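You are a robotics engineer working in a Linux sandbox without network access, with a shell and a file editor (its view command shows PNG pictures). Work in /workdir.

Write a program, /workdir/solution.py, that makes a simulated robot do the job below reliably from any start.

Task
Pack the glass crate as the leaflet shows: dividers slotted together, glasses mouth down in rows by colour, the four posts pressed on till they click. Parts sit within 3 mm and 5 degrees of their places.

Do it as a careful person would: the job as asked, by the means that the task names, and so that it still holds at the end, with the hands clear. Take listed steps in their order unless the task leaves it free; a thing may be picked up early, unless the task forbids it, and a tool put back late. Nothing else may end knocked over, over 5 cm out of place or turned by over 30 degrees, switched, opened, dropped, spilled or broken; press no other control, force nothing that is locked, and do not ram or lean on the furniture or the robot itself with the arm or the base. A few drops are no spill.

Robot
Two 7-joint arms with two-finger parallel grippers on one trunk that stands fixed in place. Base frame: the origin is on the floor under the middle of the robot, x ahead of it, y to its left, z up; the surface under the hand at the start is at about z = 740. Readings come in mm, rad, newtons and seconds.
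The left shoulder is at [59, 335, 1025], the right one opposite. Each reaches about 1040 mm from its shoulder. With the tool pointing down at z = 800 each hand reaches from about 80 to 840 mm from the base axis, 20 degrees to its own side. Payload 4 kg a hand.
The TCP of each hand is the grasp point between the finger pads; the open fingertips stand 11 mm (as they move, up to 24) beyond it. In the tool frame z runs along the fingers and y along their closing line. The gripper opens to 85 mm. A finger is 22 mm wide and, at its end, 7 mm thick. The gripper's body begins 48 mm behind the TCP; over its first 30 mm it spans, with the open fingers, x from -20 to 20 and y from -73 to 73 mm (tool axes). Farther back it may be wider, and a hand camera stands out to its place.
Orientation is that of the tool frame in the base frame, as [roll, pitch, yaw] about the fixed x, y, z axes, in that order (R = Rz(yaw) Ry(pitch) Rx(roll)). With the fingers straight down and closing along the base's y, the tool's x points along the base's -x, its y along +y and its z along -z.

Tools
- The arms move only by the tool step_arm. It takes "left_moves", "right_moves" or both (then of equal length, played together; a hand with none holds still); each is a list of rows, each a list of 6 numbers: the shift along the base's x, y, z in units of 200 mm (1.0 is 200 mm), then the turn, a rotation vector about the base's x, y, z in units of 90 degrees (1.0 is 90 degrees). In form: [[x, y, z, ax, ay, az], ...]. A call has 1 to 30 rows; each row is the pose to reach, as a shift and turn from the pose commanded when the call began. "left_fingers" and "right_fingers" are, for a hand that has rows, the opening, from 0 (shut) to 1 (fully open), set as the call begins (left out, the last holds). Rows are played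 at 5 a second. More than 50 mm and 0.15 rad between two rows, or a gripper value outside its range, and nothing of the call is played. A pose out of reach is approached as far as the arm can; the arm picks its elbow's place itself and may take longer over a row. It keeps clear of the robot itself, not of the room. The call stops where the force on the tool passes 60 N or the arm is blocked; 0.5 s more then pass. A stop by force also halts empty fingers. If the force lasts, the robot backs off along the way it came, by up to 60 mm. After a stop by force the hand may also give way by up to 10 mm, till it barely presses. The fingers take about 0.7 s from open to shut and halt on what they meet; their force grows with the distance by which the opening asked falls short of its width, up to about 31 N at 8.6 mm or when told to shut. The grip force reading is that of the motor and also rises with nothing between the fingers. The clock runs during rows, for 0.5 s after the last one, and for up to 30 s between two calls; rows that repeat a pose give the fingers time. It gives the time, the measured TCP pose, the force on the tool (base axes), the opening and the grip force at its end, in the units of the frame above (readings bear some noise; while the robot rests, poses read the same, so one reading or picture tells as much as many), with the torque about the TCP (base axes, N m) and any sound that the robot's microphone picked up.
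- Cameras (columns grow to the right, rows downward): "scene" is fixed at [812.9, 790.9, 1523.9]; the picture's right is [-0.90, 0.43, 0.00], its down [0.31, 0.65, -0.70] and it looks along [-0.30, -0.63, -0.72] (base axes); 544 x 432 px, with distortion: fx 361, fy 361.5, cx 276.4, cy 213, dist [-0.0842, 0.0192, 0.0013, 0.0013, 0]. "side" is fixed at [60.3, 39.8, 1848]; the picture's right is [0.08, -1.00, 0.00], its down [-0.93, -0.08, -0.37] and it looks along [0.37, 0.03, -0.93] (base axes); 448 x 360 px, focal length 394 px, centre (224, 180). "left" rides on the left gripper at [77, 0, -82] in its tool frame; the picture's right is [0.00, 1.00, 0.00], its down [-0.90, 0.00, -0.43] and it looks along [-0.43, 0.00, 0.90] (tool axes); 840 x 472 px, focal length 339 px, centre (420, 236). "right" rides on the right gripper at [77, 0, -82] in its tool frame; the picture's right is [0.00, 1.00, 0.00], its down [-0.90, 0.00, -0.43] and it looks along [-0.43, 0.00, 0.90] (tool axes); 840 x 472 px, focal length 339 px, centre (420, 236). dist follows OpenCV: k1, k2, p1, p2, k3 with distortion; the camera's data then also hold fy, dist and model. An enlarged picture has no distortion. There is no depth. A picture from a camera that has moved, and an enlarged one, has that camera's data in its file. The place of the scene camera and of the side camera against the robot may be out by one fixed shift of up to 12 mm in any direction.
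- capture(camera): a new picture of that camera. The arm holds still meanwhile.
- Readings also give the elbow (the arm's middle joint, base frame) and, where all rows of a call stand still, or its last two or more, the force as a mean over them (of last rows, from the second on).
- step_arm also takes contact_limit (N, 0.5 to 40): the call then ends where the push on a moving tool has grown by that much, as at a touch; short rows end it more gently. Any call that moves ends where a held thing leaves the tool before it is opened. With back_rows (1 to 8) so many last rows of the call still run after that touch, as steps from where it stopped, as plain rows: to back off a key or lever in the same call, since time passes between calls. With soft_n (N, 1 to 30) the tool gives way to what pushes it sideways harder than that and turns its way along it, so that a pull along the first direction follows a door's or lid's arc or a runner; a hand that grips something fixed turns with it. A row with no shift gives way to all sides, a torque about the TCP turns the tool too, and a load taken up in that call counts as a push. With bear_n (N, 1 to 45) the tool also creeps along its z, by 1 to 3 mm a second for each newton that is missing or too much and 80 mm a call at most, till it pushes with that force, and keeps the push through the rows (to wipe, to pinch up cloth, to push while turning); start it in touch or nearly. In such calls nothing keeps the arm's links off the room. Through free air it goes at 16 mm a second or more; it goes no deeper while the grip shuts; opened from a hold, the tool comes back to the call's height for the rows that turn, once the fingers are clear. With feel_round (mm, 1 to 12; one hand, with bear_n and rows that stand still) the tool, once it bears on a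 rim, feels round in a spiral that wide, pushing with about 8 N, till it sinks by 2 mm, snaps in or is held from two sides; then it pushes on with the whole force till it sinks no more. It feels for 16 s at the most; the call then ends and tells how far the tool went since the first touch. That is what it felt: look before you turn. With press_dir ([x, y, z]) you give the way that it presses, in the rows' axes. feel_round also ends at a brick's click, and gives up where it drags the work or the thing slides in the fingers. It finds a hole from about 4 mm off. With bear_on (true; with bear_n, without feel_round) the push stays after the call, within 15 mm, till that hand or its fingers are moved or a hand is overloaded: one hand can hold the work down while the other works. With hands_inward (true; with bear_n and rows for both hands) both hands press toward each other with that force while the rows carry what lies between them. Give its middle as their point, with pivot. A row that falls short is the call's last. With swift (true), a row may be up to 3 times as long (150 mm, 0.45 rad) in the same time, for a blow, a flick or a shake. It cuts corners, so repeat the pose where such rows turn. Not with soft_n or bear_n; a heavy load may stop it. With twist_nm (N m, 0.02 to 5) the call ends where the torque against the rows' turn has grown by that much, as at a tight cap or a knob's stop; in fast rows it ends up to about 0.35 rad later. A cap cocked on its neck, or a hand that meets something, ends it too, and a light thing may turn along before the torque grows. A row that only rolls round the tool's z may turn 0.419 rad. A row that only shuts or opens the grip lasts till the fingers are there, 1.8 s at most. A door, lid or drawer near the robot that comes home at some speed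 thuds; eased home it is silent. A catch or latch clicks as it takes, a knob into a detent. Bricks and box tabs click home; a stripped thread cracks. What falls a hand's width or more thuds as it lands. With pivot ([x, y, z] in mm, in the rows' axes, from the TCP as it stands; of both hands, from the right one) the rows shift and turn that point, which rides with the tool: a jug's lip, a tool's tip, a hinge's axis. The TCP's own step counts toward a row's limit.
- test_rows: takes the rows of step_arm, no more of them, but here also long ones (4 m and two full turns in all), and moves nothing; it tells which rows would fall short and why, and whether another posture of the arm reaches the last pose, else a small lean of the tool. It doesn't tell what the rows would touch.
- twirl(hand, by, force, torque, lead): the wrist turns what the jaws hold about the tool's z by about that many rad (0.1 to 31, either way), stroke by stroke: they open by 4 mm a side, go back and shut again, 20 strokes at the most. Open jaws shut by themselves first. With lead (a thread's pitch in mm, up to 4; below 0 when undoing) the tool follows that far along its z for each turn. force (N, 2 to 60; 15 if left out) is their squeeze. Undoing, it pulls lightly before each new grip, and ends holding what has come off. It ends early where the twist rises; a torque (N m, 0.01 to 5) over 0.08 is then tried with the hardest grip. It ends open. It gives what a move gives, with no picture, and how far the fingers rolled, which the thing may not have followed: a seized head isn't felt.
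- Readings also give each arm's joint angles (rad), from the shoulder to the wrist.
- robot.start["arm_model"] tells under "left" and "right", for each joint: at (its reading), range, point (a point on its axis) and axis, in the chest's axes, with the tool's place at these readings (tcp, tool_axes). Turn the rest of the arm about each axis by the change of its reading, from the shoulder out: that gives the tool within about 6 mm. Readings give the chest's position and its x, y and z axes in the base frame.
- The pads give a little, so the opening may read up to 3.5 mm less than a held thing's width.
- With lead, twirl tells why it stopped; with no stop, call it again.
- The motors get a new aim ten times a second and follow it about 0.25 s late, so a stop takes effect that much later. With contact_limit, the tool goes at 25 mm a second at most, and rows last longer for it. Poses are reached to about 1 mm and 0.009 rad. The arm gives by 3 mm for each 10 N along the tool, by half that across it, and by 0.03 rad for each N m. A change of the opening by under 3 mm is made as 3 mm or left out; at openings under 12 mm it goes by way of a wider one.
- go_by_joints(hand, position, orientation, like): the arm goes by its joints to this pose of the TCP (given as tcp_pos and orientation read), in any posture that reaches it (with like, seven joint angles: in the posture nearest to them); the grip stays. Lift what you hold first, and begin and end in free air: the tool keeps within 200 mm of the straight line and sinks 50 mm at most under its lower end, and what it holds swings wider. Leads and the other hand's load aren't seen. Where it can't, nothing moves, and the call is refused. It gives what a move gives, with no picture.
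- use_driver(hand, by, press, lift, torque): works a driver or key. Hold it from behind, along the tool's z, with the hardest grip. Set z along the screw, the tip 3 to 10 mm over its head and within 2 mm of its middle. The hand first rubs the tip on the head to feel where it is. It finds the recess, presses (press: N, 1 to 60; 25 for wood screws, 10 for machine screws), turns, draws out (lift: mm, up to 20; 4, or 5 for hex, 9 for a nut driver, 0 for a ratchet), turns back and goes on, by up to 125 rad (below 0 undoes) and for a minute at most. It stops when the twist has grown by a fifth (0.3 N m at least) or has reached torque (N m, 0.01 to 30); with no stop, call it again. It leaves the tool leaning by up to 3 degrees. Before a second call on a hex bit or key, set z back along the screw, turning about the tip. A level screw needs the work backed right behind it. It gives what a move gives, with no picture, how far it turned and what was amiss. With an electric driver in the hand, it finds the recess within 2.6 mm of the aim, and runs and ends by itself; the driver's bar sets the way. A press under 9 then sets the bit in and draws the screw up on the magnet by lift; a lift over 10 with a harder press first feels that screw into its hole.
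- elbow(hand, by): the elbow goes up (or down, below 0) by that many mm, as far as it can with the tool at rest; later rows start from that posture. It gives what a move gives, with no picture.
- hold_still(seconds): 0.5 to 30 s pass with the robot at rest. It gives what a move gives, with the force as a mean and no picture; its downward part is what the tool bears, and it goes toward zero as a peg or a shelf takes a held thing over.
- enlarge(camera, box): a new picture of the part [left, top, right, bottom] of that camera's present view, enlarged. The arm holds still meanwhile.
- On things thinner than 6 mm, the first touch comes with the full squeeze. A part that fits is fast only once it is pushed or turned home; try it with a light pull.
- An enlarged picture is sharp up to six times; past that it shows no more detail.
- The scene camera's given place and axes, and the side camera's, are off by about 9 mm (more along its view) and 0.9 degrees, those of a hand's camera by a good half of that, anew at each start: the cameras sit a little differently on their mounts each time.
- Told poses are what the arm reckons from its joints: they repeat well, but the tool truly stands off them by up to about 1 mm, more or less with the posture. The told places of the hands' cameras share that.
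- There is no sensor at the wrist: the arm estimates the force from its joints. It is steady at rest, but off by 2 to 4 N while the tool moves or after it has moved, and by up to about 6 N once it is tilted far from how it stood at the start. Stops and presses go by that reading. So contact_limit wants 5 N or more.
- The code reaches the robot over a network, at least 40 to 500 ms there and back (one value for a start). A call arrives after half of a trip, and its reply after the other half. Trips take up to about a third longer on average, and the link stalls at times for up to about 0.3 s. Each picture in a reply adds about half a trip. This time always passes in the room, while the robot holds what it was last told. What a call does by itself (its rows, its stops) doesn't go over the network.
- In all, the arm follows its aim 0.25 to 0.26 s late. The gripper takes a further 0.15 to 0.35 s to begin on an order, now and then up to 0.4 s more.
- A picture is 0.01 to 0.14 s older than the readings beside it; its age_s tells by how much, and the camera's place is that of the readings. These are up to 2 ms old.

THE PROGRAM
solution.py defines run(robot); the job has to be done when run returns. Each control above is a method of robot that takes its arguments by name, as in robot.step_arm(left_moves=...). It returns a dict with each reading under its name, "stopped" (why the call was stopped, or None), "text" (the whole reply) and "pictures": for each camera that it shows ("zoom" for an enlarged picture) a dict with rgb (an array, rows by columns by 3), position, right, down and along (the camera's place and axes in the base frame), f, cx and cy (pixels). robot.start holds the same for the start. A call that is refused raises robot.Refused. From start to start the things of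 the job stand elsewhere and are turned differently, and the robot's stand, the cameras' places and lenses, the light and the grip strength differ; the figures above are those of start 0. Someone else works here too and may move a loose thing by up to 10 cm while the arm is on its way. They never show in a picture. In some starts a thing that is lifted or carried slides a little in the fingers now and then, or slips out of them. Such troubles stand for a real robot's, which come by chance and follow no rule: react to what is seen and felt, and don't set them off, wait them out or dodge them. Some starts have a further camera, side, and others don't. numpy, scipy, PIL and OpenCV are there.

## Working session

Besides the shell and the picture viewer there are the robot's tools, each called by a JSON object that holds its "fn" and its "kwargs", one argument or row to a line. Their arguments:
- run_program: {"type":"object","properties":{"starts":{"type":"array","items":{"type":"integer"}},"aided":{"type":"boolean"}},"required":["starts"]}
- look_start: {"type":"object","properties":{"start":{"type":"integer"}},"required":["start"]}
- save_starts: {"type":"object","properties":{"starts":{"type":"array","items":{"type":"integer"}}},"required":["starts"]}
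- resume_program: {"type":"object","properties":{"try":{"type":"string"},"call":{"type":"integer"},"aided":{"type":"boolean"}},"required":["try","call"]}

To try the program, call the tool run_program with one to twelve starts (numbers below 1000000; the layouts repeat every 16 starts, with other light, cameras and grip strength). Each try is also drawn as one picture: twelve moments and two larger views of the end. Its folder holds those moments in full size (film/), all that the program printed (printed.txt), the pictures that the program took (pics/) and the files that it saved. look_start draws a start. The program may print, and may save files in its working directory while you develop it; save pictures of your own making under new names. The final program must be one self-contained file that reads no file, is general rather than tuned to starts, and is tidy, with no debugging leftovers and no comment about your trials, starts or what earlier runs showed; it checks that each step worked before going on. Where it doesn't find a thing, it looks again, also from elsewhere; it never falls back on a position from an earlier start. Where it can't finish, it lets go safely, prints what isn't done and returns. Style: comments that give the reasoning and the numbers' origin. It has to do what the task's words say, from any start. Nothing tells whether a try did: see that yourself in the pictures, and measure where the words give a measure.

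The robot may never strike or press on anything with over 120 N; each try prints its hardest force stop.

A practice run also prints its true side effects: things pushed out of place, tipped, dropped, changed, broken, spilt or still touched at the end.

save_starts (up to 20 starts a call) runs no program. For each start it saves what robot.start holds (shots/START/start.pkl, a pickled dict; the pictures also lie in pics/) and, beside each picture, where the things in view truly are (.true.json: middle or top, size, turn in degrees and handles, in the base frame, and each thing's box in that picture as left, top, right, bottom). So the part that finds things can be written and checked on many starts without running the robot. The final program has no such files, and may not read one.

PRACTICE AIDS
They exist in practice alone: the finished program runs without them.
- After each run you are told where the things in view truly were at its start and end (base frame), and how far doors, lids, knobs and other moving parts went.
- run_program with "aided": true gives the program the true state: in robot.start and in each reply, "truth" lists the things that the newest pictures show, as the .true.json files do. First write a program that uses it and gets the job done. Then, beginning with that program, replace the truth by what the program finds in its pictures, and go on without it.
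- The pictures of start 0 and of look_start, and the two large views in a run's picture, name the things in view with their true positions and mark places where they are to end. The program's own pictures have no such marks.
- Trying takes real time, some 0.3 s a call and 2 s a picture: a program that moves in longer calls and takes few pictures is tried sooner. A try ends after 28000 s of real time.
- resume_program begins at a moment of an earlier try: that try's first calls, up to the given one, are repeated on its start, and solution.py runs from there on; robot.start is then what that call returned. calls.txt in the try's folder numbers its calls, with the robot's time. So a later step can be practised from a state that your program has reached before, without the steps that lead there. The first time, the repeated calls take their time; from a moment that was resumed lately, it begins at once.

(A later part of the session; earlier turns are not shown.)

```bash
cd /workdir && sed -n 8,135p runs/015_start4/log.txt | cut -c1-170; cat dev/show.py
```

```text
   found black divider [626. 370. 766.] lean 0 x [0.11 0.99 0.  ] 0.91
   found white divider [572. 376. 766.] lean 0 x [0.11 0.99 0.  ] 0.91
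   found white divider [517. 382. 766.] lean 0 x [0.11 0.99 0.  ] 0.89
outlook divider [450. 350.] 4 missing []
chose white divider [517. 382. 766.] left pack it yaw -97 lean 0 w 4+20 cost 0.53 [14.  0. 21.] t 73.5
   refind [-0.12 -0.45 -0.32] 1.0
   gripped 4.1 [0.36 0.17 0.02] [ 1.1 -0.8  0.1]
DROP white divider [535.8 226.2 866.1]
Setback: the white divider slipped out of the fingers.
   found white divider [572. 375. 766.] lean 0 x [ 0.11  0.99 -0.  ] 0.92
   found black divider [626. 369. 765.] lean 0 x [ 0.11  0.99 -0.  ] 0.89
   found black divider [680. 354. 766.] lean 0 x [ 0.11  0.99 -0.  ] 0.74
lines 328
   found white divider [491. 247. 776.] lean 94 x [-0.31 -0.93  0.18] 0.94
outlook divider [450. 350.] 3 missing []
chose white divider [572. 375. 766.] left pack it yaw -96 lean 0 w 4+20 cost 0.54 [14.  0. 21.] t 127.2
   refind [-0.17 -0.11  1.59] 0.93
   gripped 4.1 [ 0.38 -0.26  0.44] [ 1.2 -0.3  0.5]
   place yaw 94 cost 0.18
   held [-0.13 -0.03 -0.16] tilt 0.3 0.95 w 4.1
   crate [ 0.08  0.15 -0.01 -0.34] 0.7
   aimed [-0.17  0.12 44.91]
   lowered [ 0.13 -0.68 19.51] [-0.1 -2.5  1.2]
The white divider didn't go in.
   place yaw 94 cost 0.18
   held [-1.3   0.04  3.41] tilt -1.2 0.95 w 4.1
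   crate [-0.27 -0.34 -0.07 -0.2 ] 0.75
   aimed [-0.24 -0.11 44.69]
   lowered [-0.04  0.29 15.99] [ 0.9 -0.7  2.3]
The white divider didn't go in.
   place yaw 94 cost 0.18
   held [-0.25 -0.    0.68] tilt -0.8 0.95 w 4.1
   crate [-0.07  0.1  -0.01 -0.4 ] 0.79
   aimed [ 0.25 -0.03 44.79]
   lowered [ 0.15  0.27 15.09] [0.9 0.4 1.8]
The white divider didn't go in.
Setback: the white divider wouldn't go in.
   laid [571.43 375.25 767.27] [ 0.28  0.24 17.54] [ 2.3 -0.4 -0.2]
   found white divider [571. 368. 766.] lean 0 x [0.11 0.99 0.  ] 0.92
   found black divider [626. 369. 766.] lean 0 x [ 0.12  0.99 -0.  ] 0.89
   found black divider [680. 360. 767.] lean 0 x [0.12 0.99 0.  ] 0.82
outlook divider [450. 350.] 3 missing ['white']
lines 141
outlook divider [501.  81.] 1 missing ['white']
lines 380
   found white divider [495. 253. 775.] lean 94 x [-0.35 -0.92  0.18] 0.95
chose white divider [571. 368. 766.] left pack it yaw -96 lean 0 w 4+20 cost 0.54 [14.  0. 21.] t 253.5
   refind [-0.22 -0.13 -0.  ] 1.0
   gripped 4.1 [-0.11 -0.55  0.17] [-3.7 -0.5  2.1]
DROP white divider [491.  228.2 865.9]
Setback: the white divider slipped out of the fingers.
   found black divider [626. 366. 766.] lean 0 x [0.11 0.99 0.  ] 0.81
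lines 301
   found white divider [507. 309. 768.] lean 89 x [-0.09 -0.98  0.2 ] 0.84
   found black divider [681. 363. 765.] lean 0 x [0.11 0.99 0.  ] 0.9
outlook divider [450. 350.] 2 missing ['white']
lines 101
outlook divider [501.  81.] 0 missing ['white']
lines 339
outlook divider [ 570. -230.] 0 missing ['white']
lines 30
chose white divider [507. 309. 768.] left pass it to the other hand yaw -95 lean 11 w 36+12 cost 3.62 [-58.  -5.  18.] t 338.4
   refind [-0.02 -1.02 -0.65] 0.82
   gripped 35.9 [-0.01 -0.2   0.47] [-0.1  0.2  0.1]
   held [ 0.64  0.07 -0.75] tilt -8.6 0.97 w 35.9
   meeting 0.96 [ 372.95 -126.33  972.31] [ 0.   -0.71 -0.71] [ 444.05 -157.56  979.27] [-0.    0.7  -0.71]
   held [-0.15 -0.06 -0.08] tilt -2.4 0.91 w 35.9
   in air [ 0.09  0.   -0.06] 0.3224871930411495 0.85
   gripped 4.1 [ 0.1  -0.33  0.17] [-1.2 -1.2  1. ]
   place yaw 274 cost 0.16
   held [-16.46   0.04  -0.19] tilt 0.2 0.71 w 4.1
   crate [0.42 0.86 0.28 0.78] 0.74
   aimed [ 0.05  0.61 46.25]
   lowered [ 0.35  0.01 29.35] [-0.5 -0.8  2.3]
The white divider didn't go in.
   place yaw 274 cost 0.15
   held [19.2  -0.18 -0.21] tilt 0.4 0.66 w 4.1
   crate [ 0.29  0.07 -0.05  0.85] 0.81
   aimed [ 0.06  0.27 45.17]
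   lowered [ 0.36  1.27 26.57] [-0.3  0.1  1.9]
The white divider didn't go in.
   place yaw 274 cost 0.16
   held [ 6.97  0.26 -6.64] tilt 6.6 0.81 w 4.1
   crate [-0.09 -0.24  0.02  0.92] 0.74
   aimed [-0.1  -0.07 44.74]
   lowered [ 0.1  -0.67 23.64] [0.2 0.9 1.7]
The white divider didn't go in.
Setback: the white divider wouldn't go in.
   place yaw 274 cost 0.16
   held [-10.99   0.07  10.67] tilt -0.3 0.81 w 4.1
   crate [-0.28  0.33 -0.01  0.75] 0.79
   aimed [ 0.41 -0.72 44.46]
   lowered [ 1.21 -2.12 13.76] [-0.5 -2.6  0.8]
The white divider didn't go in.
   place yaw 274 cost 0.16
   held [-10.89  -0.12   5.97] tilt 0.3 0.71 w 4.1
   crate [-0.12  0.21 -0.13  0.83] 0.83
The white divider didn't go in.
   place yaw 274 cost 0.15
   held [-10.86   0.02   3.68] tilt -0.2 0.65 w 4.1
   crate [0.06 0.2  0.02 0.74] 0.86
   aimed [ 0.49  0.47 46.26]
   lowered [ 0.39 -0.23 16.96] [-0.7  0.7  2.9]
The white divider didn't go in.
Setback: the white divider wouldn't go in.
   place yaw 274 cost 0.15
   held [6.14 0.58 2.57] tilt 0.5 0.55 w 4.1
   crate [-0.15 -0.11 -0.05  0.67] 0.85
   aimed [ 0.02 -0.22 44.38]
   lowered [ 0.12  0.78 12.68] [-1.1  0.6  1.6]
The white divider didn't go in.
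   place yaw 274 cost 0.15
   held [ 0.87  0.05 -0.25] tilt 0.2 0.58 w 4.1
   crate [ 0.11 -0.12  0.03  0.63] 0.82
   aimed [-0.14 -0.03 45.25]
   lowered [ 0.26  0.57 12.55] [-0.9  1.2  1. ]
The white divider didn't go in.
   place yaw 274 cost 0.15
   held [-7.87  0.11  1.14] tilt -11.6 0.61 w 4.1
   crate [-0.01 -0.01  0.    0.62] 0.86
   aimed [ 0.19  0.43 45.  ]
   lowered [0.09 0.83 3.3 ] [ 0.9 -0.2  1.9]
   crate [ 0.51 -0.15  0.04  0.94] 0.85
   check [ 0.61 -0.    4.31] 0.7 deg 0.44
Setback: the white divider isn't seen in its place.
Giving up on white divider a step failed 6 times over
lines 291
   found white divider [465. 104. 787.] lean 14 x [ 0.07 -0.97 -0.25] 0.91
# show.py run t0 t1 [name] : lists pictures between two times, with truth of things named so
import sys,glob,pickle
r,t0,t1=sys.argv[1],float(sys.argv[2]),float(sys.argv[3]); name=sys.argv[4] if sys.argv[4:] else None
for f in sorted(glob.glob(r+'/w*.pkl')):
    d=pickle.load(open(f,'rb'))
    if t0<=d['time']<=t1: print(f.split('/')[-1],d['side'][0],d['time'],d['tcp'].round(),*[(t['centre'],t['yaw'],t['tilt']) for t in d['truth'] or [] if name and name in t['name']])
```

```bash
cd /workdir && cat dev/t_ends.py dev/lib.py; python3 dev/show.py runs/015_start4 330 480 "white divider" | cut -c1-200
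```

```text
exec(open('/workdir/dev/lib.py').read())
exec(open('/workdir/dev/p6_hand.py').read()+open('/workdir/dev/p7_grasps.py').read())
from multiprocessing import Pool
cv2.setNumThreads(1)
def one(f):
    v=load(f); rng=np.random.default_rng(len(f)+int(v.d['time']))
    T=[t for t in v.truth or [] if 'divider' in t['name'] and apart(t['centre'],v.tcp)<45 and t['tilt']<12]
    if not T: return
    t=min(T,key=lambda t:apart(t['centre'],v.tcp)); inhand=not f.endswith('take.pkl')
    if inhand!=(v.opening<8) or v.opening>30 or apart(t['centre'],v.tcp)>32: return
    A=turn_z(t['yaw']); true=Part('divider','x',np.array(t['centre'])-18*UP,A); out=[]
    for k in range(5):
        if inhand:
            h=Part('divider','x',v.d['held']['origin'],v.d['held']['axes']); h.origin=h.origin+[rng.uniform(-12,12)*(k>0),0,0]
            s=seen_in_hand(v,h,[-v.axes[2]]); sh=s.share; s=s.out_of(v.tcp,v.axes)
        else:
            s=seen_closely(v,true.nudged(np.array([rng.uniform(-18,18),rng.uniform(-6,6),rng.uniform(-7,7),0,0,rng.uniform(-2,2)])*(k>0),A)); sh=s.share
        out.append(np.r_[(s.middle-true.middle)@A,sh])
    return f,inhand,t['tilt'],np.array(out)
if __name__=='__main__':
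    fs=[f for r in sys.argv[1:] for f in sorted(glob.glob(r+'/w*.pkl'))[:75] if f.endswith(('take.pkl','aim.pkl','in_hand.pkl'))]
    with Pool(os.cpu_count()) as P: R=[r for r in P.map(one,fs) if r]
    for ih in(False,True):
        E=np.concatenate([r[3] for r in R if r[1]==ih]); print('inhand',ih,len(E),'mean',E.mean(0),'sd',E.std(0),'min share',E[:,3].min())
        for f,i,tl,o in R:
            if i==ih and (np.abs(o[:,0]).max()>2.5 or np.abs(o[:,1]).max()>2.5 or np.abs(o[:,2]).max()>4): print('  ',f[5:],tl,'x',o[:,0].round(0),'y',o[:,1].round(0),'z',o[:,2].round(0),o[:,3].round(1))
import sys,pickle,time,glob,json,os
_parts=[p for p in('p1_base','p2_edges','p3_crate','p4_parts','p5_strays') if os.path.exists(f'/workdir/dev/{p}.py')]
exec(''.join(open(f'/workdir/dev/{p}.py').read() for p in _parts))
np.set_printoptions(precision=2,suppress=True,linewidth=200)
from PIL import Image, ImageDraw
def load(f,mount=None):
    d=pickle.load(open(f,'rb'))
    v=View(dict(rgb=cv2.imdecode(d['png'],1),f=d['f'],cx=d['c'][0],cy=d['c'][1]),d['tcp'],d['axes'],d['opening'],d['mount'] if mount is None else mount)
    v.d=d; v.side=d['side']; v.tag=d['tag']; v.truth=d['truth']; v.file=f
    return v.veil_fingers()
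RUNS={int(p.split('start')[1]):p for p in glob.glob('/workdir/runs/00[67]_start*')}
def views(s,side=None,tags=None,mounts=None):
    out=[]
    for f in sorted(glob.glob(RUNS[s]+'/w*.pkl')):
        if tags and not any(f.endswith(t+'.pkl') for t in tags): continue
        v=load(f)
        if side and v.side!=side: continue
        if mounts: v.remount(mounts[s,v.side]); v.veil_fingers()
        out.append(v)
    return out
def truth(s):
    T={}
    for f in glob.glob(f'/workdir/shots/{s%16}/pics/*.true.json'):
        for t in json.load(open(f))['things']: T[(t['name'],tuple(t['centre']))]=t
    return [T[k] for k in sorted(T)]
def crop(v,centre,half,scale,edges=None,pts=None):
    c=v.project(np.array(centre,float)) if len(centre)==3 else np.array(centre,float)
    hx,hy=(half,half) if np.isscalar(half) else half
    M=np.array([[scale,0,-(c[0]-hx-0.5)*scale-0.5],[0,scale,-(c[1]-hy-0.5)*scale-0.5]])
    im=cv2.warpAffine(v.rgb,M,(int(2*hx*scale),int(2*hy*scale)),flags=cv2.INTER_CUBIC)
    P=[]
    if edges is not None: P.append((edges[:,0],(255,255,0)))
    if pts is not None: P.append((np.array(pts,float),(0,255,255)))
    for p,col in P:
        for u in (v.project(p)-c+[hx,hy])*scale-0.5:
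            if np.abs(u).max()<1e4: cv2.circle(im,(int(u[0]*16),int(u[1]*16)),14,col,-1,cv2.LINE_AA,4)
    return im
def sheet(ims,cols,out='/workdir/tmp/o.png',labels=None):
    w=max(i.shape[1] for i in ims);h=max(i.shape[0] for i in ims)
    W=np.zeros((h*((len(ims)+cols-1)//cols),w*cols,3),np.uint8)
    for k,i in enumerate(ims):
        if i.ndim==2: i=np.dstack([i]*3)
        i=np.ascontiguousarray(np.clip(i,0,255).astype(np.uint8))
        if labels: cv2.putText(i,str(labels[k]),(3,12),0,0.4,(255,255,0),1,cv2.LINE_AA)
        W[h*(k//cols):h*(k//cols)+i.shape[0],w*(k%cols):w*(k%cols)+i.shape[1]]=i
    Image.fromarray(W).save(out)
w039_views_round.pkl l 330.6 [526. 103. 928.] ([507.0, 309.0, 768.0], -95.0, 90) ([494.0, 256.0, 775.0], -110.0, 93)
w040_survey.pkl r 341.9 [ 502.  -87. 1013.] ([507.0, 309.0, 768.0], -95.0, 90) ([494.0, 256.0, 775.0], -110.0, 93)
w041_survey.pkl r 345.9 [ 696. -249. 1017.] ([507.0, 309.0, 768.0], -95.0, 90) ([494.0, 256.0, 775.0], -110.0, 93)
w042_survey.pkl r 348.6 [ 482. -281. 1019.] ([507.0, 309.0, 768.0], -95.0, 90) ([494.0, 256.0, 775.0], -110.0, 93)
w043_survey.pkl r 352.6 [ 502. -352. 1012.] ([507.0, 309.0, 768.0], -95.0, 90) ([494.0, 256.0, 775.0], -110.0, 93)
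w044_take.pkl l 363.5 [512. 369. 823.] ([507.0, 309.0, 768.0], -95.0, 90) ([494.0, 256.0, 775.0], -110.0, 93)
w045_look_in_hand.pkl l 374.7 [512. 368. 867.] ([507.0, 309.0, 861.0], -95.0, 89) ([494.0, 256.0, 775.0], -110.0, 94)
w046_look_in_hand.pkl l 395.8 [ 373. -126.  973.] ([430.0, -137.0, 961.0], 0.0, 44) ([494.0, 256.0, 775.0], -110.0, 94)
w047_hand_over.pkl r 398.1 [ 445. -192. 1016.] ([430.0, -137.0, 960.0], 0.0, 44) ([494.0, 256.0, 775.0], -110.0, 94)
w048_look_in_hand.pkl r 428.1 [466. 128. 866.] ([467.0, 113.0, 837.0], 93.0, 0) ([494.0, 256.0, 775.0], -110.0, 94)
w049_look_in_hand.pkl r 444.9 [465. 145. 865.] ([466.0, 133.0, 834.0], 94.0, 16) ([495.0, 259.0, 774.0], -110.0, 93)
w050_look_in_hand.pkl r 462.2 [466. 127. 866.] ([467.0, 114.0, 835.0], 94.0, 15) ([494.0, 260.0, 774.0], -110.0, 94)
w051_look_in_hand.pkl r 479.4 [466. 122. 859.] ([468.0, 104.0, 837.0], 94.0, 13) ([494.0, 260.0, 774.0], -110.0, 94)
```

```bash
cd /workdir && cat dev/p2_edges.py
```

```text
# ---------------------------------------------------------------------------
# Pictures, and fitting the edges of a known shape to them
#
# A shape's edges are an array of N x 3 x 3: for each sample its place, its
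# direction (zero if it is hidden), and the way to its brighter side (zero if
# either may be brighter).
# ---------------------------------------------------------------------------
def line(start, end, count, brighter=(0.0, 0.0, 0.0)):
    start, end = np.array(start, float), np.array(end, float)
    edges = np.empty((count, 3, 3))
    edges[:, 0] = np.linspace(start, end, count)
    edges[:, 1] = unit(end - start)
    edges[:, 2] = brighter
    return edges


def arc(centre, radius, angles, inside=0.0):
    """Samples of a level circle; `inside` is 1 where the inside is the brighter side."""
    a = np.radians(angles)
    out = np.stack([np.cos(a), np.sin(a), 0 * a], axis=1)
    along = np.stack([-np.sin(a), np.cos(a), 0 * a], axis=1)
    return np.stack([np.asarray(centre, float) + radius * out, along, -inside * out], axis=1)


def placed(edges, axes, origin):
    edges = edges @ axes.T
    edges[:, 0] += origin
    return edges


def box_corners(xs, ys, zs):
    return np.array(list(itertools.product(xs, ys, zs)), float)


def pick(image, uv):
    """Values at picture places; a pixel's middle lies at its index plus a half."""
    uv = np.asarray(uv, np.float32).reshape(uv.shape[0], -1, 2) - np.float32(0.5)
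    return cv2.remap(image, uv, None, cv2.INTER_LINEAR, borderMode=cv2.BORDER_REPLICATE)


def edge_strength(step, signed):
    """The rise of the first channel where the brighter side is known, else any change."""
    return np.where(signed, np.maximum(step[..., 0], 0.0), np.linalg.norm(step, axis=-1))


class View:
    """A picture of a hand's camera, tied to the pose that the tool had."""

    def __init__(self, picture, tcp, axes, opening, mount):
        self.rgb = np.ascontiguousarray(picture["rgb"])
        self.focus = picture["f"]
        self.middle = np.array([picture["cx"], picture["cy"]], float)
        self.tcp, self.axes, self.opening = tcp, axes, opening
        self.channels = {}
        self.remount(mount)
        self.unveil()

    def remount(self, mount):
        """`mount` is the camera's shift (tool axes) and turn (its own axes) from nominal."""
        self.eye = self.tcp + self.axes @ (CAMERA_PLACE + mount[:3])
        self.to_camera = turned_by(mount[3:6]) @ CAMERA_AXES @ self.axes.T

    def project(self, points):
        q = (points - self.eye) @ self.to_camera.T
        return self.middle + self.focus * q[..., :2] / np.maximum(q[..., 2:], 1.0)

    def from_tool(self, points):
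        return points @ self.axes.T + self.tcp

    def unveil(self):
        """Counts the whole picture as seen, but for its border."""
        self.clear = np.zeros(self.rgb.shape[:2], np.uint8)
        self.clear[4:-4, 4:-4] = 1

    def veil(self, points, margin=3):
        """Counts what lies behind the hull of these points as unseen."""
        hull = cv2.convexHull(np.clip(self.project(points), -3000, 3000).astype(np.int32))
        cv2.fillConvexPoly(self.clear, hull, 0)
        cv2.polylines(self.clear, [hull], True, 0, 2 * margin)

    def veil_fingers(self):
        """Each finger as four boxes: pad, its back, the knuckle and the links to the palm."""
        self.unveil()
        half, tip = self.opening / 2, fingertip(self.opening)
        for side in (-1, 1):
            for x, y, z in (((-11, 11), (0, 8), (-38, 0)), ((-9, 9), (7, 14), (-45, -4)),
                            ((-16, 16), (0, 22), (-60, -34)), ((-20, 20), (12, 48), (-75, -42))):
                corners = box_corners(x, side * (half + np.array(y)), tip + np.array(z))
                self.veil(self.from_tool(corners))
        self.veil(self.from_tool(box_corners((-20, 20), (-60, 60), (-62, -48))))
        return self

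    def sees(self, uv):
        rows, columns = self.clear.shape
        u = np.clip(uv[..., 0], 0, columns - 1).astype(int)
        v = np.clip(uv[..., 1], 0, rows - 1).astype(int)
        return self.clear[v, u] > 0

    def channel(self, name):
        """The picture as CIE Lab ("lab"), or as the logarithms of red over green and of green
        over blue ("hue"), which shade doesn't change; 50 of those make a factor of e."""
        if name not in self.channels:
            rgb = cv2.GaussianBlur(self.rgb.astype(np.float32), (0, 0), 0.7)
            if name == "lab":
                image = cv2.cvtColor(rgb / 255, cv2.COLOR_RGB2Lab) * np.float32([1, 1.5, 1.5])
            else:
                image = np.ascontiguousarray(-50 * np.diff(np.log(rgb + 8), axis=-1))
            self.channels[name] = image
        return self.channels[name]

    def normals(self, edges):
        """The samples' picture places, their normals toward the brighter side, and whether
        that side is known."""
        uv = self.project(edges[:, 0])
        along = unit(self.project(edges[:, 0] + 0.2 * edges[:, 1]) - uv)
        normal = along[:, ::-1] * [1.0, -1.0]
        toward = self.project(edges[:, 0] + 0.2 * edges[:, 2]) - uv
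        normal[(normal * toward).sum(axis=1) < 0] *= -1
        return uv, normal, edges[:, 2].any(axis=1)

    def find_edges(self, edges, channel, reach):
        """For each sample the best edge within `reach` px across it, nearer ones preferred."""
        uv, normal, signed = self.normals(edges)
        offsets = np.arange(-reach - 1, reach + 1.01, 0.5)
        across = uv[:, None] + normal[:, None] * offsets[:, None]
        along = normal[:, None, ::-1] * [1.0, -1.0]
        profile = sum(pick(self.channel(channel), across + k * along) for k in (-1.5, 0, 1.5)) / 3
        strength = edge_strength(profile[:, 2:] - profile[:, :-2], signed[:, None])
        before, here, after = strength[:, :-2], strength[:, 1:-1], strength[:, 2:]
        offsets = offsets[2:-2]
        merit = here * (here > before) * (here >= after) * np.exp(-(offsets / reach) ** 2)
        n, best = np.arange(len(uv)), merit.argmax(axis=1)
        a, b, c = before[n, best], here[n, best], after[n, best]
        offset = offsets[best] + 0.5 * np.clip(0.5 * (a - c) / np.minimum(a - 2 * b + c, -1e-6), -1, 1)
        seen = self.sees(uv) & edges[:, 1].any(axis=1)
        return uv + normal * offset[:, None], normal, seen & (merit[n, best] > 0.9), seen

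    def score_shifts(self, edges, channel, shifts, blur=1.0):
        """How well the picture bears out these edges (0 to 1) when moved by each shift."""
        key = (channel, blur)
        if key not in self.channels:
            image = cv2.GaussianBlur(self.channel(channel), (0, 0), blur)
            self.channels[key] = [cv2.Sobel(image, -1, *d, scale=blur / 8) for d in ((1, 0), (0, 1))]
        dx, dy = self.channels[key]
        edges = edges[edges[:, 1].any(axis=1)]
        _, normal, signed = self.normals(edges)
        normal = normal.astype(np.float32)
        scores = []
        for part in np.array_split(shifts, len(shifts) // 4000 + 1):
            uv = self.project(edges[None, :, 0] + part[:, None])
            rise = edge_strength(pick(dx, uv) * normal[:, :1] + pick(dy, uv) * normal[:, 1:], signed)
            # Strong edges saturate, so that many weak ones beat a few strong; what is
            # out of sight counts like a faint edge.
            scores.append(np.where(self.sees(uv), rise / (rise + 1.5), 0.2).mean(axis=1))
        return np.concatenate(scores)


def grid(*spans):
    """All combinations of (half range, step) for each axis."""
    steps = [np.arange(-(half // step), half // step + 1) * step for half, step in spans]
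    return np.stack(np.meshgrid(*steps, indexing="ij"), axis=-1).reshape(-1, len(spans)).astype(float)


def fit_edges(views, model, guess, spread, channel="lab", reaches=(4, 3, 2, 2)):
    """Adjusts the numbers of model(numbers, view) until its edges lie on the pictures' edges.

    `spread` is how far each number may be off the guess. Returns the numbers and the
    share of the visible samples that lie within a pixel of an edge."""
    x, guess = np.array(guess, float), np.array(guess, float)
    prior = 1.0 / np.square(spread)
    share = 0.0
    for reach in reaches:
        misses, slopes, visible = [], [], 0
        for view in views:
            found, normal, good, seen = view.find_edges(model(x, view), channel, reach)

            def miss(numbers):
                points = model(numbers, view)[:, 0]
                return ((view.project(points) - found) * normal).sum(axis=1)[good]

            nudged = np.array([miss(x + 0.01 * e) for e in np.eye(len(x))]).T
            misses.append(miss(x))
            slopes.append((nudged - misses[-1][:, None]) / 0.01)
            visible += seen.sum()
        misses, slopes = np.concatenate(misses), np.concatenate(slopes)
        step = np.zeros(len(x))
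        for scale in np.geomspace(reach, reach / 4, 6):       # Cauchy weights, drawn ever tighter
            weight = 1.0 / (1.0 + ((misses + slopes @ step) / scale) ** 2)
            weighted = slopes.T * weight
            step = np.linalg.solve(weighted @ slopes + np.diag(prior),
                                   prior * (guess - x) - weighted @ misses)
        x += step
        share = (np.abs(misses + slopes @ step) < 1.0).sum() / max(visible, 0.25 * len(found))
    return x, share
```

```bash
cd /workdir && cat dev/p4_parts.py dev/p5_strays.py
```

```text
# ---------------------------------------------------------------------------
# The parts: their shapes, and finding them
#
# A part's own z is up when it is packed, and its origin the middle of its foot.
# The measures were taken from close pictures.
# ---------------------------------------------------------------------------
TRAY = TABLE + 8.0          # the floor of both trays
RED = 33.0                  # hue: posts measure 45 and more, the pink tray and orange glasses up to 27
# The glasses' hues; grey is near (0, 0) and the table near (12, 14).
HUES = {"green": (-22.0, 24.0), "orange": (20.0, 31.0), "blue": (-12.0, -17.0)}
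DIVIDER_LENGTH, DIVIDER_THICKNESS, DIVIDER_HEIGHT = 188.0, 4.0, 36.0
GLASS_MOUTH, GLASS_BASE, GLASS_RIM_AT, GLASS_HEIGHT = 27.0, 21.2, 64.5, 66.0    # radii, heights
POST_RADIUS, POST_BODY, PIN_RADIUS, POST_HEIGHT = 11.0, 33.0, 4.9, 41.0


def cone_outline(eye, low, high, count):
    """The outline of a cone about z between two (height, radius) rings, as seen from `eye`:
    its two sides, and each ring where a face that is seen meets one that isn't."""
    slope = (high[1] - low[1]) / (high[0] - low[0])
    facing = (low[1] + slope * (eye[2] - low[0])) / max(np.hypot(eye[0], eye[1]), 1e-6)
    half = np.degrees(np.arccos(np.clip(facing, -1, 1)))     # of the mantle that is seen
    parts = []
    for angle in bearing(eye) + np.array([-half, half]):
        out = heading(angle)
        side = line(low[1] * out + low[0] * UP, high[1] * out + high[0] * UP, count + 2, -out)[1:-1]
        side[:, 1] *= abs(facing) < 1
        parts.append(side)
    angles = np.linspace(0, 360, 2 * count, endpoint=False)
    on_seen_mantle = np.abs(wrapped(angles - bearing(eye))) < half
    for (height, radius), end_seen, inward in ((low, eye[2] < low[0], 1), (high, eye[2] > high[0], -1)):
        ring = arc(height * UP, radius, angles, 1.0)
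        ring[:, 2, 2] = inward
        ring[:, 1] *= (on_seen_mantle != end_seen)[:, None]
        parts.append(ring)
    return np.concatenate(parts)


def unsigned(edges):
    return edges * np.array([1.0, 1.0, 0.0])[:, None]


def glass_base_shape(eye):
    """The thick base shows as a strongly coloured disc, whatever lies behind it."""
    return arc(GLASS_RIM_AT * UP, GLASS_BASE, np.arange(0, 360, 7.5))


def glass_shape(eye):
    """The base, its inner face that shows through it, and the outline."""
    outline = cone_outline(eye, (0.0, GLASS_MOUTH), (GLASS_RIM_AT, GLASS_BASE), 16)[:-32]
    return np.concatenate([glass_base_shape(eye), arc(58.0 * UP, 18.25, np.arange(0, 360, 15)), unsigned(outline)])


def post_shape(eye):
    """The body and the pin on top of it, whose last mm is bevelled."""
    body = cone_outline(eye, (0.0, POST_RADIUS), (POST_BODY, POST_RADIUS), 12)
    pin = cone_outline(eye, (POST_BODY, PIN_RADIUS), (POST_HEIGHT - 1.0, PIN_RADIUS), 6)
    for edges, radius, low, high in ((pin, POST_RADIUS, 0.0, POST_BODY), (body, PIN_RADIUS, POST_BODY, POST_HEIGHT)):
        # Where one lies before or behind the other there is red on both sides.
        ray = edges[:, None, 0] + unit(eye - edges[:, None, 0]) * np.arange(-44.0, 45.0)[:, None]
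        inside = (np.hypot(ray[..., 0], ray[..., 1]) < radius) & (ray[..., 2] > low) & (ray[..., 2] < high)
        edges[inside.any(axis=1), 1] = 0
    return np.concatenate([body, pin])


def post_top_shape(eye):
    """From above, the top's whole rim shows too, and tells how far off the post is."""
    return np.concatenate([post_shape(eye), arc(POST_BODY * UP, POST_RADIUS, bearing(eye) + np.arange(-100, 101, 8)),
                           arc(POST_HEIGHT * UP, PIN_RADIUS - 1.0, np.arange(0, 360, 30))])


def divider_shape(eye):
    """The outline, and the edge between face and long side where that side is well in view."""
    x, y, z = DIVIDER_LENGTH / 2, DIVIDER_THICKNESS / 2, DIVIDER_HEIGHT
    near = np.copysign(y, eye[1])
    upper, lower = (z, 0.0) if eye[2] > z / 2 else (0.0, z)
    over = abs(eye[2] - z / 2) - z / 2              # above 0 a long side is seen
    face = np.concatenate([line((4 - x, near, lower), (x - 4, near, lower), 20)]
                          + [line((end, rim, 4), (end, rim, z - 4), 6)
                             for end in (-x, x) for rim in [-near if eye[0] / end > 1 else near]])
    face[:, 1] *= abs(eye[1]) > 0.08 * np.linalg.norm(eye)
    side = np.concatenate([line((2 - x, near, upper), (x - 2, near, upper), 40)]
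                          + [line((end, -1, upper), (end, 1, upper), 6) for end in (-x, x)])
    side[:, 1] *= over > 0.7 * abs(eye[1])
    rim = -near if over > 0 else near
    return np.concatenate([line((2 - x, rim, upper), (x - 2, rim, upper), 40), side, face])


def slot_shape(eye):
    """The sides of the two slots, which reach halfway down from a white divider's top."""
    near = np.copysign(DIVIDER_THICKNESS / 2, eye[1])
    return np.concatenate([line((x + side, near, 20), (x + side, near, 32), 5)
                           for x in (-GUIDE_AT, GUIDE_AT) for side in (-2.3, 2.3)])


class Part:
    """A divider, glass or post: what it is, and its origin and axes in some frame."""

    def __init__(self, kind, colour, origin, axes):
        self.kind, self.colour = kind, colour
        self.origin, self.axes = np.array(origin, float), axes
        self.share = 0.0

    def at(self, point):
        return self.origin + np.asarray(point, float) @ self.axes.T

    def moved(self, origin, axes=None):
        return Part(self.kind, self.colour, origin, self.axes if axes is None else axes)

    @property
    def name(self):
        return f"{self.colour} {self.kind}"

    @property
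    def middle(self):
        return self.at(UP * {"divider": DIVIDER_HEIGHT, "glass": GLASS_HEIGHT, "post": POST_BODY}[self.kind] / 2)

    @property
    def lean(self):
        return angle_between(self.axes[:, 2], UP)

    def edges(self, view, shape=None):
        shape = shape or {"divider": divider_shape, "glass": glass_shape, "post": post_shape}[self.kind]
        return placed(shape((view.eye - self.origin) @ self.axes), self.axes, self.origin)

    def skin(self):
        """Points of its surface, some 6 mm apart, to keep a hand clear of."""
        if self.kind == "divider":
            return self.at(box_corners(np.linspace(-94, 94, 32), (-2, 2), np.linspace(0, DIVIDER_HEIGHT, 5)))
        if self.kind == "glass":
            rings = [(h, np.interp(h, (0, GLASS_RIM_AT), (GLASS_MOUTH, GLASS_BASE))) for h in (0, 22, 44, 55, 66)] + [(66, 11)]
        else:
            rings = [(h, POST_RADIUS) for h in (0, 8, 16, 24, 32)] + [(0, 5), (41, PIN_RADIUS)]
        return self.at(np.concatenate([arc(h * UP, r, np.arange(0, 360, 20))[:, 0] for h, r in rings]))

    def within(self, origin, axes):
        """The same part, told in the frame that has this origin and these axes."""
        return self.moved((self.origin - origin) @ axes, axes.T @ self.axes)

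    def out_of(self, origin, axes):
        return self.moved(origin + axes @ self.origin, axes @ self.axes)

    def sought(self, view, shifts, turns, frame=np.eye(3), shape=None, channel="lab"):
        """The best of these shifts and turns, for a start too far off for `fitted`."""
        best = (-1.0, self)
        for turn in turns:
            turned = self.nudged(np.r_[0, 0, 0, turn], frame)
            edges = turned.edges(view, shape)
            scores = view.score_shifts(unsigned(edges) if channel == "lab" else edges, channel, shifts @ frame.T)
            if scores.max() > best[0]:
                best = (scores.max(), turned.moved(turned.origin + frame @ shifts[scores.argmax()]))
        return best[1]

    def nudged(self, numbers, frame):
        """Shifted, and turned about its middle, by six numbers in the axes of `frame`."""
        turn = turned_by(frame @ numbers[3:])
        return self.moved(self.middle + frame @ numbers[:3] + turn @ (self.origin - self.middle), turn @ self.axes)

    def fitted(self, views, spread, frame=np.eye(3), shape=None, reaches=(4, 3, 2, 2)):
        """The part moved onto the pictures' edges; its `share` tells how well it lies on them."""
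        numbers, share = fit_edges(views, lambda x, view: unsigned(self.nudged(x, frame).edges(view, shape)),
                                   np.zeros(6), spread, reaches=reaches)
        part = self.nudged(numbers, frame)
        part.share = share
        return part


def lying_axes(angle):
    """Of a post on its side, with its pin toward this angle."""
    return turn_z(angle) @ turn_y(90.0)


def peaks(score, floor, spacing):
    """The indices of the local highs of a map that are above `floor`, best first."""
    highs = cv2.dilate(score, cv2.getStructuringElement(cv2.MORPH_ELLIPSE, (2 * spacing + 1,) * 2))
    found = np.argwhere((score >= highs) & (score > floor))
    return [tuple(i) for i in found[np.argsort(-score[tuple(found.T)])]]


def median_at(views, points, channel):
    """The median colour at these points over the pictures that show them."""
    seen = np.concatenate([pick(view.channel(channel), uv)[:, 0][view.sees(uv)]
                           for view in views for uv in [view.project(points)]])
    return np.median(seen, axis=0) if len(seen) else np.zeros(seen.shape[1])


def glass_colour(views, glass):
    """By the picture with the strongest hue, as glare whitens the base."""
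    points = glass.at(arc(GLASS_HEIGHT * UP, 13.0, np.arange(0, 360, 30))[:, 0])
    hue = max((median_at([view], points, "hue") for view in views), key=np.linalg.norm)
    name = min(HUES, key=lambda n: np.linalg.norm(hue - HUES[n]))
    return name if np.linalg.norm(hue - HUES[name]) < 0.7 * np.linalg.norm(HUES[name]) else None


def on_best_floor(views, glass):
    """The glass fitted on the table and on a tray, whichever is better. A lower one looks
    the same farther along the line of sight."""
    top = glass.at([GLASS_RIM_AT * UP])
    ray = sum((view.sees(view.project(top)) + 0.01) * unit(top[0] - view.eye) for view in views)
    return max((glass.moved(glass.origin + ray * (foot - glass.origin[2]) / ray[2])
                .fitted(views, (3, 3, 0.1, 0.01, 0.01, 0.01), reaches=(5, 3, 2, 2)) for foot in (TABLE, TRAY)),
               key=lambda fit: fit.share)


def find_glasses(views, centre, span, feet=(TABLE, TRAY)):
    """Upturned glasses by the ring of their base, which is a circle in a level plan."""
    step, angles = 1.5, np.radians(np.arange(0, 360, 15))
    ring = np.stack([np.cos(angles), np.sin(angles)], axis=1)
    candidates = []
    for foot in feet:
        points = plan_points(centre, 0.0, span + 25, step, foot + GLASS_RIM_AT)
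        total, count = 0.0, 0.0
        for view in views:
            uv = view.project(points)
            plan, seen = cv2.GaussianBlur(pick(view.channel("lab"), uv), (0, 0), 0.7), view.sees(uv)
            dx, dy = np.gradient(plan, axis=(0, 1))
            for c, s in ring[:len(ring) // 2].astype(np.float32):
                # An edge along the ring counts for it, one across it against.
                rise = np.linalg.norm(c * dx + s * dy, axis=-1) - np.linalg.norm(c * dy - s * dx, axis=-1)
                rise = np.where(seen, rise / (np.abs(rise) + 1.5), 0)
                for way in (1, -1):
                    shift = tuple(np.round(-way * GLASS_BASE / step * np.array([c, s])).astype(int))
                    total = total + np.roll(rise, shift, (0, 1))
                    count = count + np.roll(seen, shift, (0, 1))
        inner = (slice(16, -16),) * 2
        score = (total / np.maximum(count + 0.15 * len(ring), len(ring)))[inner].astype(np.float32)
        candidates += [(score[i], points[inner][i] - GLASS_RIM_AT * UP) for i in peaks(score, 0.45, 8)[:30]]
    glasses = []
    for score, origin in sorted(candidates, key=lambda c: -c[0]):
        if all(apart(origin, other.origin) > 44 for other in glasses):
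            glass = Part("glass", None, origin, np.eye(3))
            glass = glass.fitted(views, (3, 3, 2, 0.01, 0.01, 0.01), shape=glass_base_shape, reaches=(3, 2))
            glass.colour = glass_colour(views, glass)
            if glass.colour and glass.share > 0.6:
                glass = on_best_floor(views, glass)
                glass.score = score  #D
                # A mouth, seen from one side only, can pass for a base; it has no outline.
                if glass.share > 0.36:
                    glasses.append(glass)
    return glasses


class Tray:
    """The pink tray that the dividers stand on, as the rectangle round what is pink."""

    def __init__(self, views, centre, span):
        points = plan_points(centre, 0.0, span, 2.0, TRAY + 2)
        pink = share_of_views(views, points, lambda hue: (hue[..., 0] > hue[..., 1] + 7) & (hue[..., 0] < RED))
        pink = (pink > 0.5).astype(np.uint8)
        for step, size in ((cv2.MORPH_OPEN, 3), (cv2.MORPH_CLOSE, 9), (cv2.MORPH_OPEN, 15)):
            pink = cv2.morphologyEx(pink, step, np.ones((size, size)))
        patches, labels, sizes, _ = cv2.connectedComponentsWithStats(pink)
        if patches < 2:
            raise Setback("the dividers' tray wasn't found")
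        patch = points[labels == 1 + sizes[1:, cv2.CC_STAT_AREA].argmax()]
        middle, size, yaw = cv2.minAreaRect(patch[:, :2].astype(np.float32))
        self.origin, self.axes = np.r_[middle, TRAY], turn_z(wrapped(yaw, 90))
        self.half = np.array(size if abs(wrapped(yaw, 180)) < 45 else size[::-1]) / 2

    def floor_at(self, place):
        inside = np.abs((place - self.origin) @ self.axes)[:2] < self.half
        return TRAY if inside.all() else TABLE

    def skin(self):
        """Its rim, 6 mm over its floor, and the leaflet's stand, which leans away behind it."""
        x, y = self.half - 1.5
        rim = [box_corners((-x, x), np.arange(-y, y, 5), [6]), box_corners(np.arange(-x, x, 5), (-y, y), [6])]
        leaflet = [box_corners([x + 0.3 * z], np.arange(-y - 100, y + 100, 20), [z]) for z in range(20, 260, 20)]
        return self.origin + np.concatenate(rim + leaflet) @ self.axes.T


def share_of_views(views, points, test, least=1):
    """For each point, the share of the pictures that show it, counted as no fewer than `least`,
    whose hue there passes the test."""
    passed, count = 0.0, 0.0
    for view in views:
        uv = view.project(points)
        passed, count = passed + view.sees(uv) * test(pick(view.channel("hue"), uv)), count + view.sees(uv)
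    return (passed / np.maximum(count, least)).astype(np.float32)


def divider_colour(views, divider):
    """White is over 1.2 times as light as the picture's median, and black under 0.9 times even
    in glare; the middle one of the pictures counts."""
    face = divider.at(box_corners(np.arange(-60, 61, 8), [0], (12, 20, 28)))
    lightness = [median_at([view], face, "lab")[0] / np.median(view.channel("lab")[view.clear > 0, 0])
                 for view in views if view.sees(view.project(face)).mean() > 0.3]
    divider.light = lightness  #D
    return "black" if np.median(lightness or [0]) < 1.0 else "white"


def find_dividers(views, centre, span, yaws, floor_at):
    """Upright dividers. From any side a divider is a band that is less red than the tray or
    table before its foot and beyond its top; a shadow is as red as they are."""
    step, candidates = 1.5, []
    for yaw, foot in itertools.product(yaws, (TABLE, TRAY)):
        across = heading(yaw + 90)
        points = plan_points(centre, yaw, span + 95, (4 * step, step), foot)
        total, count = 0.0, 0.0
        for view in views:
            toward = np.sign((view.eye - points) @ across)[..., None] * across
            uvs = [view.project(points + offset) for offset in
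                   (14 * UP, 33 * UP, DIVIDER_HEIGHT * UP - 5.5 * toward, 5.5 * toward)]
            low, high, beyond, before = (pick(view.channel("lab"), uv)[..., 1] for uv in uvs)
            seen = view.sees(uvs[2]) & view.sees(uvs[3])
            contrast = np.minimum(before - low, beyond - high) / np.maximum(np.maximum(before, beyond), 10)
            total, count = total + seen * np.clip(contrast, -0.1, 0.5), count + seen
        score = cv2.blur((total / np.maximum(count, 1.5)).astype(np.float32), (1, int(DIVIDER_LENGTH / step / 4)),
                         borderType=cv2.BORDER_CONSTANT)
        candidates += [(score[i], points[i], yaw) for i in peaks(score, 0.25, 6)[:8] if floor_at(points[i]) == foot]
    dividers = []
    for score, origin, yaw in sorted(candidates, key=lambda c: -c[0]):
        if all(abs((origin - other.origin) @ other.axes[:, 1]) > 20 or apart(origin, other.origin) > 190 for other in dividers):
            divider = Part("divider", None, origin, turn_z(yaw))
            divider = divider.fitted(views, (4, 1.5, 0.5, 0.01, 0.01, 1.5), divider.axes)
            divider.colour = divider_colour(views, divider)
            divider.score = score  #D
            dividers.append(divider)
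    return [divider for divider in dividers if divider.share > 0.45]


def post_gap(a, b):
    """The distance between the axes of two posts' bodies; at 22 mm they touch side to side."""
    along = np.linspace(POST_RADIUS - 2, POST_BODY - POST_RADIUS + 2, 5)[:, None] * UP
    return np.linalg.norm(a.at(along)[:, None] - b.at(along), axis=-1).min()


def post_scores(views, post, shifts=np.zeros((1, 3))):
    """Edges of hue tell a post from shadows and rims; edges of any kind hold where glare pales it."""
    return np.mean([view.score_shifts(edges, channel, shifts) for view in views for outline in [post.edges(view)]
                    for edges, channel in ((outline, "hue"), (unsigned(outline), "lab"))], axis=0)


def settled_post(views, post):
    """The post fitted on its floor, with the pin at the end where it fits better."""
    if post.lean < 45:
        return post.fitted(views, (2, 2, 0.5, 0.01, 0.01, 0.01), reaches=(3, 2))
    ends = []
    for way in (post, post.nudged(np.array([0, 0, 0, 0, 0, 180.0]), np.eye(3))):
        shifts = grid((1, 1), (1, 1), (8, 1)) @ way.axes.T * [1, 1, 0]
        way = way.moved(way.origin + shifts[post_scores(views, way, shifts).argmax()])
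        ends.append(way.fitted(views, (2, 2, 0.5, 0.5, 0.5, 8), reaches=(3, 2, 2)))
    return max(ends, key=lambda end: end.share + post_scores(views, end)[0])


def find_posts(views, centre, span, floor_at):
    """Posts, lying or standing. Only places near something red can hold one."""
    points = plan_points(centre, 0.0, span, 2.0, TRAY + POST_RADIUS - 2)
    red = cv2.blur(share_of_views(views, points, lambda hue: hue[..., 0] > RED), (7, 7)) > 0.28
    patches, labels = cv2.connectedComponents(cv2.dilate(red.astype(np.uint8), np.ones((5, 5))))
    candidates = []
    for patch in range(1, patches):
        places = points[labels == patch]
        places[:, 2] = [floor_at(place) for place in places]
        middle = places.mean(axis=0)
        poses = [Part("post", "red", middle, np.eye(3))]
        poses += [Part("post", "red", middle + POST_RADIUS * UP - POST_BODY / 2 * heading(a), lying_axes(a))
                  for a in np.arange(0, 360, 12)]
        for pose in poses:
            scores = post_scores(views, pose, places - middle)
            for i in np.argsort(-scores)[:len(places) // 40]:
                candidates.append((scores[i], pose.moved(pose.origin + places[i] - middle)))
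    tried = []
    for score, post in sorted(candidates, key=lambda c: -c[0]):
        if score > 0.35 and all(post_gap(post, other) > 18 for other in tried):
            post = settled_post(views, post)
            post.score = post_scores(views, post)[0]  #D
            tried.append(post)
    # Posts score 0.6 and more, red print on the leaflet up to 0.45.
    return [post for post in tried if post_scores(views, post)[0] > 0.52]


# ---------------------------------------------------------------------------
# Finding parts that have fallen, and may lie in any way
# ---------------------------------------------------------------------------
FREE_POSE = (4, 4, 4, 8, 8, 8)
LOWEST, HIGHEST = TABLE - 3.0, TABLE + 115.0        # a part may lie on the packed crate


def axes_about(z):
    """Axes with this z; their y is level."""
    y = unit(np.cross(UP, z)) if abs(z[2]) < 0.9999 else heading(90)
    return np.stack([np.cross(y, z), y, z], axis=1)


def all_directions(count):
    heights = np.linspace(1, -1, count)
    return [np.sqrt(1 - z * z) * heading(137.5 * n) + z * UP for n, z in enumerate(heights)]


def support(views, edges_in, shifts=np.zeros((1, 3)), blur=1.0):
    """How well all pictures bear out the edges that edges_in(view) gives, for each shift."""
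    return np.mean([view.score_shifts(unsigned(edges_in(view)), "lab", shifts, blur) for view in views], axis=0)


def merit(views, part):
    """Of a fitted part, 0 to 2."""
    return part.share + support(views, part.edges)[0]


def showing(views, place):
    """The pictures that have this place well inside their frame."""
    return [view for view in views if np.all(np.abs(view.project(place) - view.middle) < view.middle - 15)]


def has_colour(hue, colour):
    if colour == "red":
        return hue[..., 0] > RED
    way, strength = unit(np.array(HUES[colour])), np.linalg.norm(HUES[colour])
    return (hue @ way > 0.72 * strength) & (unit(hue) @ way > np.cos(np.radians(28)))


def coloured_lumps(views, centre, span, colour, size):
    """The middles of lumps of about this size that have the colour in all pictures of them."""
    step = size / 7
    layers = []
    heights = np.arange(TABLE + step / 2, HIGHEST, step)
    for z in heights:
        points = plan_points(centre, 0.0, span, step, z)
        layers.append(share_of_views(views, points, lambda hue: has_colour(hue, colour), 2) > 0.7)
    filled = uniform_filter(np.float32(layers), 7, mode="constant")
    return [np.r_[points[i][:2], heights[filled[:, i[0], i[1]].argmax()]] for i in peaks(filled.max(axis=0), 0.3, 5)[:3]]


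def find_fallen_round(views, centre, span, kind, colour):
    """Glasses or posts: each lump of their colour is tried with its axis every 17 degrees."""
    size = 2 * GLASS_BASE if kind == "glass" else 2 * POST_RADIUS
    shifts = grid(*[(size / 4, size / 12)] * 3)
    found = []
    for lump in coloured_lumps(views, centre, span, colour, size):
        near, starts = showing(views, lump), []
        for direction in all_directions(140):
            part = Part(kind, colour, lump, axes_about(direction))
            part.origin += lump - part.middle
            scores = support(near, part.edges, shifts, 2.0)
            starts.append((scores.max(), part.moved(part.origin + shifts[scores.argmax()])))
        starts = [part for _, part in sorted(starts, key=lambda start: -start[0])[:5]]
        starts += [part.nudged(np.array([0, 0, 0, 0, 180.0, 0]), part.axes) for part in starts[:2]]
        fits = [part.fitted(near, FREE_POSE, reaches=(8, 6, 4, 3, 2, 2)) for part in starts] if len(near) > 1 else []
        best = max(fits, key=lambda fit: merit(near, fit), default=None)
        # True ones have a merit of 1.3 (glass) and 1.6 (post) or more; lumps of other things less.
        if best and merit(near, best) > (1.15 if kind == "glass" else 1.52):
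            best.axes = axes_about(best.axes[:, 2]) if best.lean > 5 else np.eye(3)
            found.append(best)
    return found


def straight_edges(view):
    """The rays to both ends of each long straight edge that has something grey at its side."""
    lab = view.channel("lab")
    plain = np.uint8(np.clip(2.5 * lab[..., 0], 0, 255)), np.uint8(np.clip(60 + 3 * lab[..., 1], 0, 255))
    found = [cv2.createLineSegmentDetector().detect(image)[0] for image in plain]
    ends = np.concatenate([np.zeros((0, 1, 4))] + [lines for lines in found if lines is not None]).reshape(-1, 2, 2) + 0.5
    ends = ends[np.linalg.norm(ends[:, 1] - ends[:, 0], axis=1) > 45]
    middles, across = ends.mean(axis=1)[:, None], unit(ends[:, 1] - ends[:, 0])[:, None, ::-1] * [1, -1]
    beside = middles + across * np.array([[-3.0], [3.0]])
    grey = (np.linalg.norm(pick(view.channel("hue"), beside), axis=-1) < 13) & view.sees(beside)
    ends = ends[grey.any(axis=1)]
    return unit(np.concatenate([(ends - view.middle) / view.focus, np.ones((len(ends), 2, 1))], axis=-1) @ view.to_camera)


def lines_in_space(views, centre, span):
    """Stretches of line over the table that two pictures agree on, by their two ends."""
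    rays, lines = [straight_edges(view) for view in views], [np.zeros((0, 2, 3))]
    for a, b in itertools.permutations(range(len(views)), 2):
        # An edge and the eye span a plane; the other picture's rays meet it at the line's ends.
        normals = unit(np.cross(rays[b][:, 0], rays[b][:, 1]))
        steepness = np.einsum("aek,bk->abe", rays[a], normals)
        reach = (normals @ (views[b].eye - views[a].eye))[:, None] / np.where(np.abs(steepness) < 0.1, np.nan, steepness)
        ends = views[a].eye + reach[..., None] * rays[a][:, None]
        along, middle = ends[:, :, 1] - ends[:, :, 0], ends.mean(axis=2)
        length = np.linalg.norm(along, axis=-1)
        overlap = np.einsum("abk,bk->ab", unit(middle - views[b].eye), unit(rays[b].sum(axis=1)))
        good = ((ends[..., 2].min(axis=-1) > LOWEST) & (ends[..., 2].max(axis=-1) < HIGHEST) & (length > 40)
                & (length < DIVIDER_LENGTH + 6) & (np.abs(along[..., 2]) < 0.5 * length)
                & (np.abs(middle[..., :2] - centre[:2]).max(axis=-1) < span)
                & (overlap > np.einsum("bk,bk->b", rays[b][:, 0], unit(rays[b].sum(axis=1)))))
        lines.append(ends[good])
    return np.concatenate(lines)


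def divider_on_line(views, ends):
    """The likeliest divider that has this line for a long edge, and its score."""
    middle, along = ends.mean(axis=0), unit(ends[1] - ends[0])
    frame = axes_about(along)
    edge = line(*ends, 20)
    angles = np.radians(np.arange(0, 360, 4))
    ways = np.cos(angles)[:, None] * frame[:, 0] + np.sin(angles)[:, None] * frame[:, 1]
    ways = ways[middle[2] + DIVIDER_HEIGHT * ways[:, 2] > LOWEST]
    up = ways[support(views, lambda _: edge, DIVIDER_HEIGHT * ways).argmax()]
    divider = Part("divider", None, middle, np.stack([along, np.cross(up, along), up], axis=1))
    shifts = grid((98 - np.linalg.norm(ends[1] - ends[0]) / 2, 1.5)) * along
    outline = [divider.at(corners) for corners in ([(-94, 0, 4), (-94, 0, 32)], [(94, 0, 4), (94, 0, 32)],
                                                   [(-90, 0, 0), (90, 0, 0)], [(-90, 0, 36), (90, 0, 36)])]
    scores = np.prod([support(views, lambda _: line(*side, 12), shifts, 1.5) for side in outline], axis=0)
    return scores.max(), divider.moved(middle + shifts[scores.argmax()])


def in_crate_wall(crate, part):
    """Whether a part would run through the crate's wall, whose straight edges are like a divider's."""
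    x, y, z = np.abs((part.skin() - in_crate(crate, (0, 0, 0))) @ turn_z(crate[2])).T
    return np.mean((np.abs(np.maximum(x, y) - 99) < 7) & (z < WALL_TOP + 2)) > 0.15


def find_fallen_dividers(views, centre, span, crate):
    """Dividers, by long edges that several pictures agree on. The slots tell them from other
    strips, and tell which way up they belong."""
    lines = lines_in_space(views, np.asarray(centre), span)
    starts = [divider_on_line(near, ends) for ends in lines[:800] for near in [showing(views, ends.mean(axis=0))] if len(near) > 1]
    print('lines', len(lines))  #D
    tried, found = [], []
    for _, start in sorted(starts, key=lambda start: -start[0]):
        near = showing(views, start.middle)
        if (len(tried) < 25 and len(near) > 1 and not in_crate_wall(crate, start)
                and all(np.linalg.norm(start.middle - other) > 6 for other in tried)):
            tried.append(start.middle)
            # Each edge is a pair of lines, 4 mm apart, so there are several fair fits close by.
            fits = [start.nudged(np.array([0, aside, 0, roll, 0, 0.0]), start.axes).fitted(near, FREE_POSE)
                    for aside in (-2, 2) for roll in (-6, 0, 6)]
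            divider = max(fits, key=lambda fit: fit.share)
            flipped = divider.nudged(np.array([0, 0, 0, 180.0, 0, 0]), divider.axes)
            flipped.share = divider.share
            slots = [support(near, lambda view: way.edges(view, slot_shape))[0] for way in (divider, flipped)]
            divider.colour = flipped.colour = divider_colour(near, divider)
            divider.slots = flipped.slots = (max(slots), min(slots))  #D
            if abs(slots[0] - slots[1]) > 0.12 and merit(near, divider) > 1.36 and not in_crate_wall(crate, divider):
                found.append(divider if (slots[0] > slots[1]) == (divider.colour == "white") else flipped)
    return found
```

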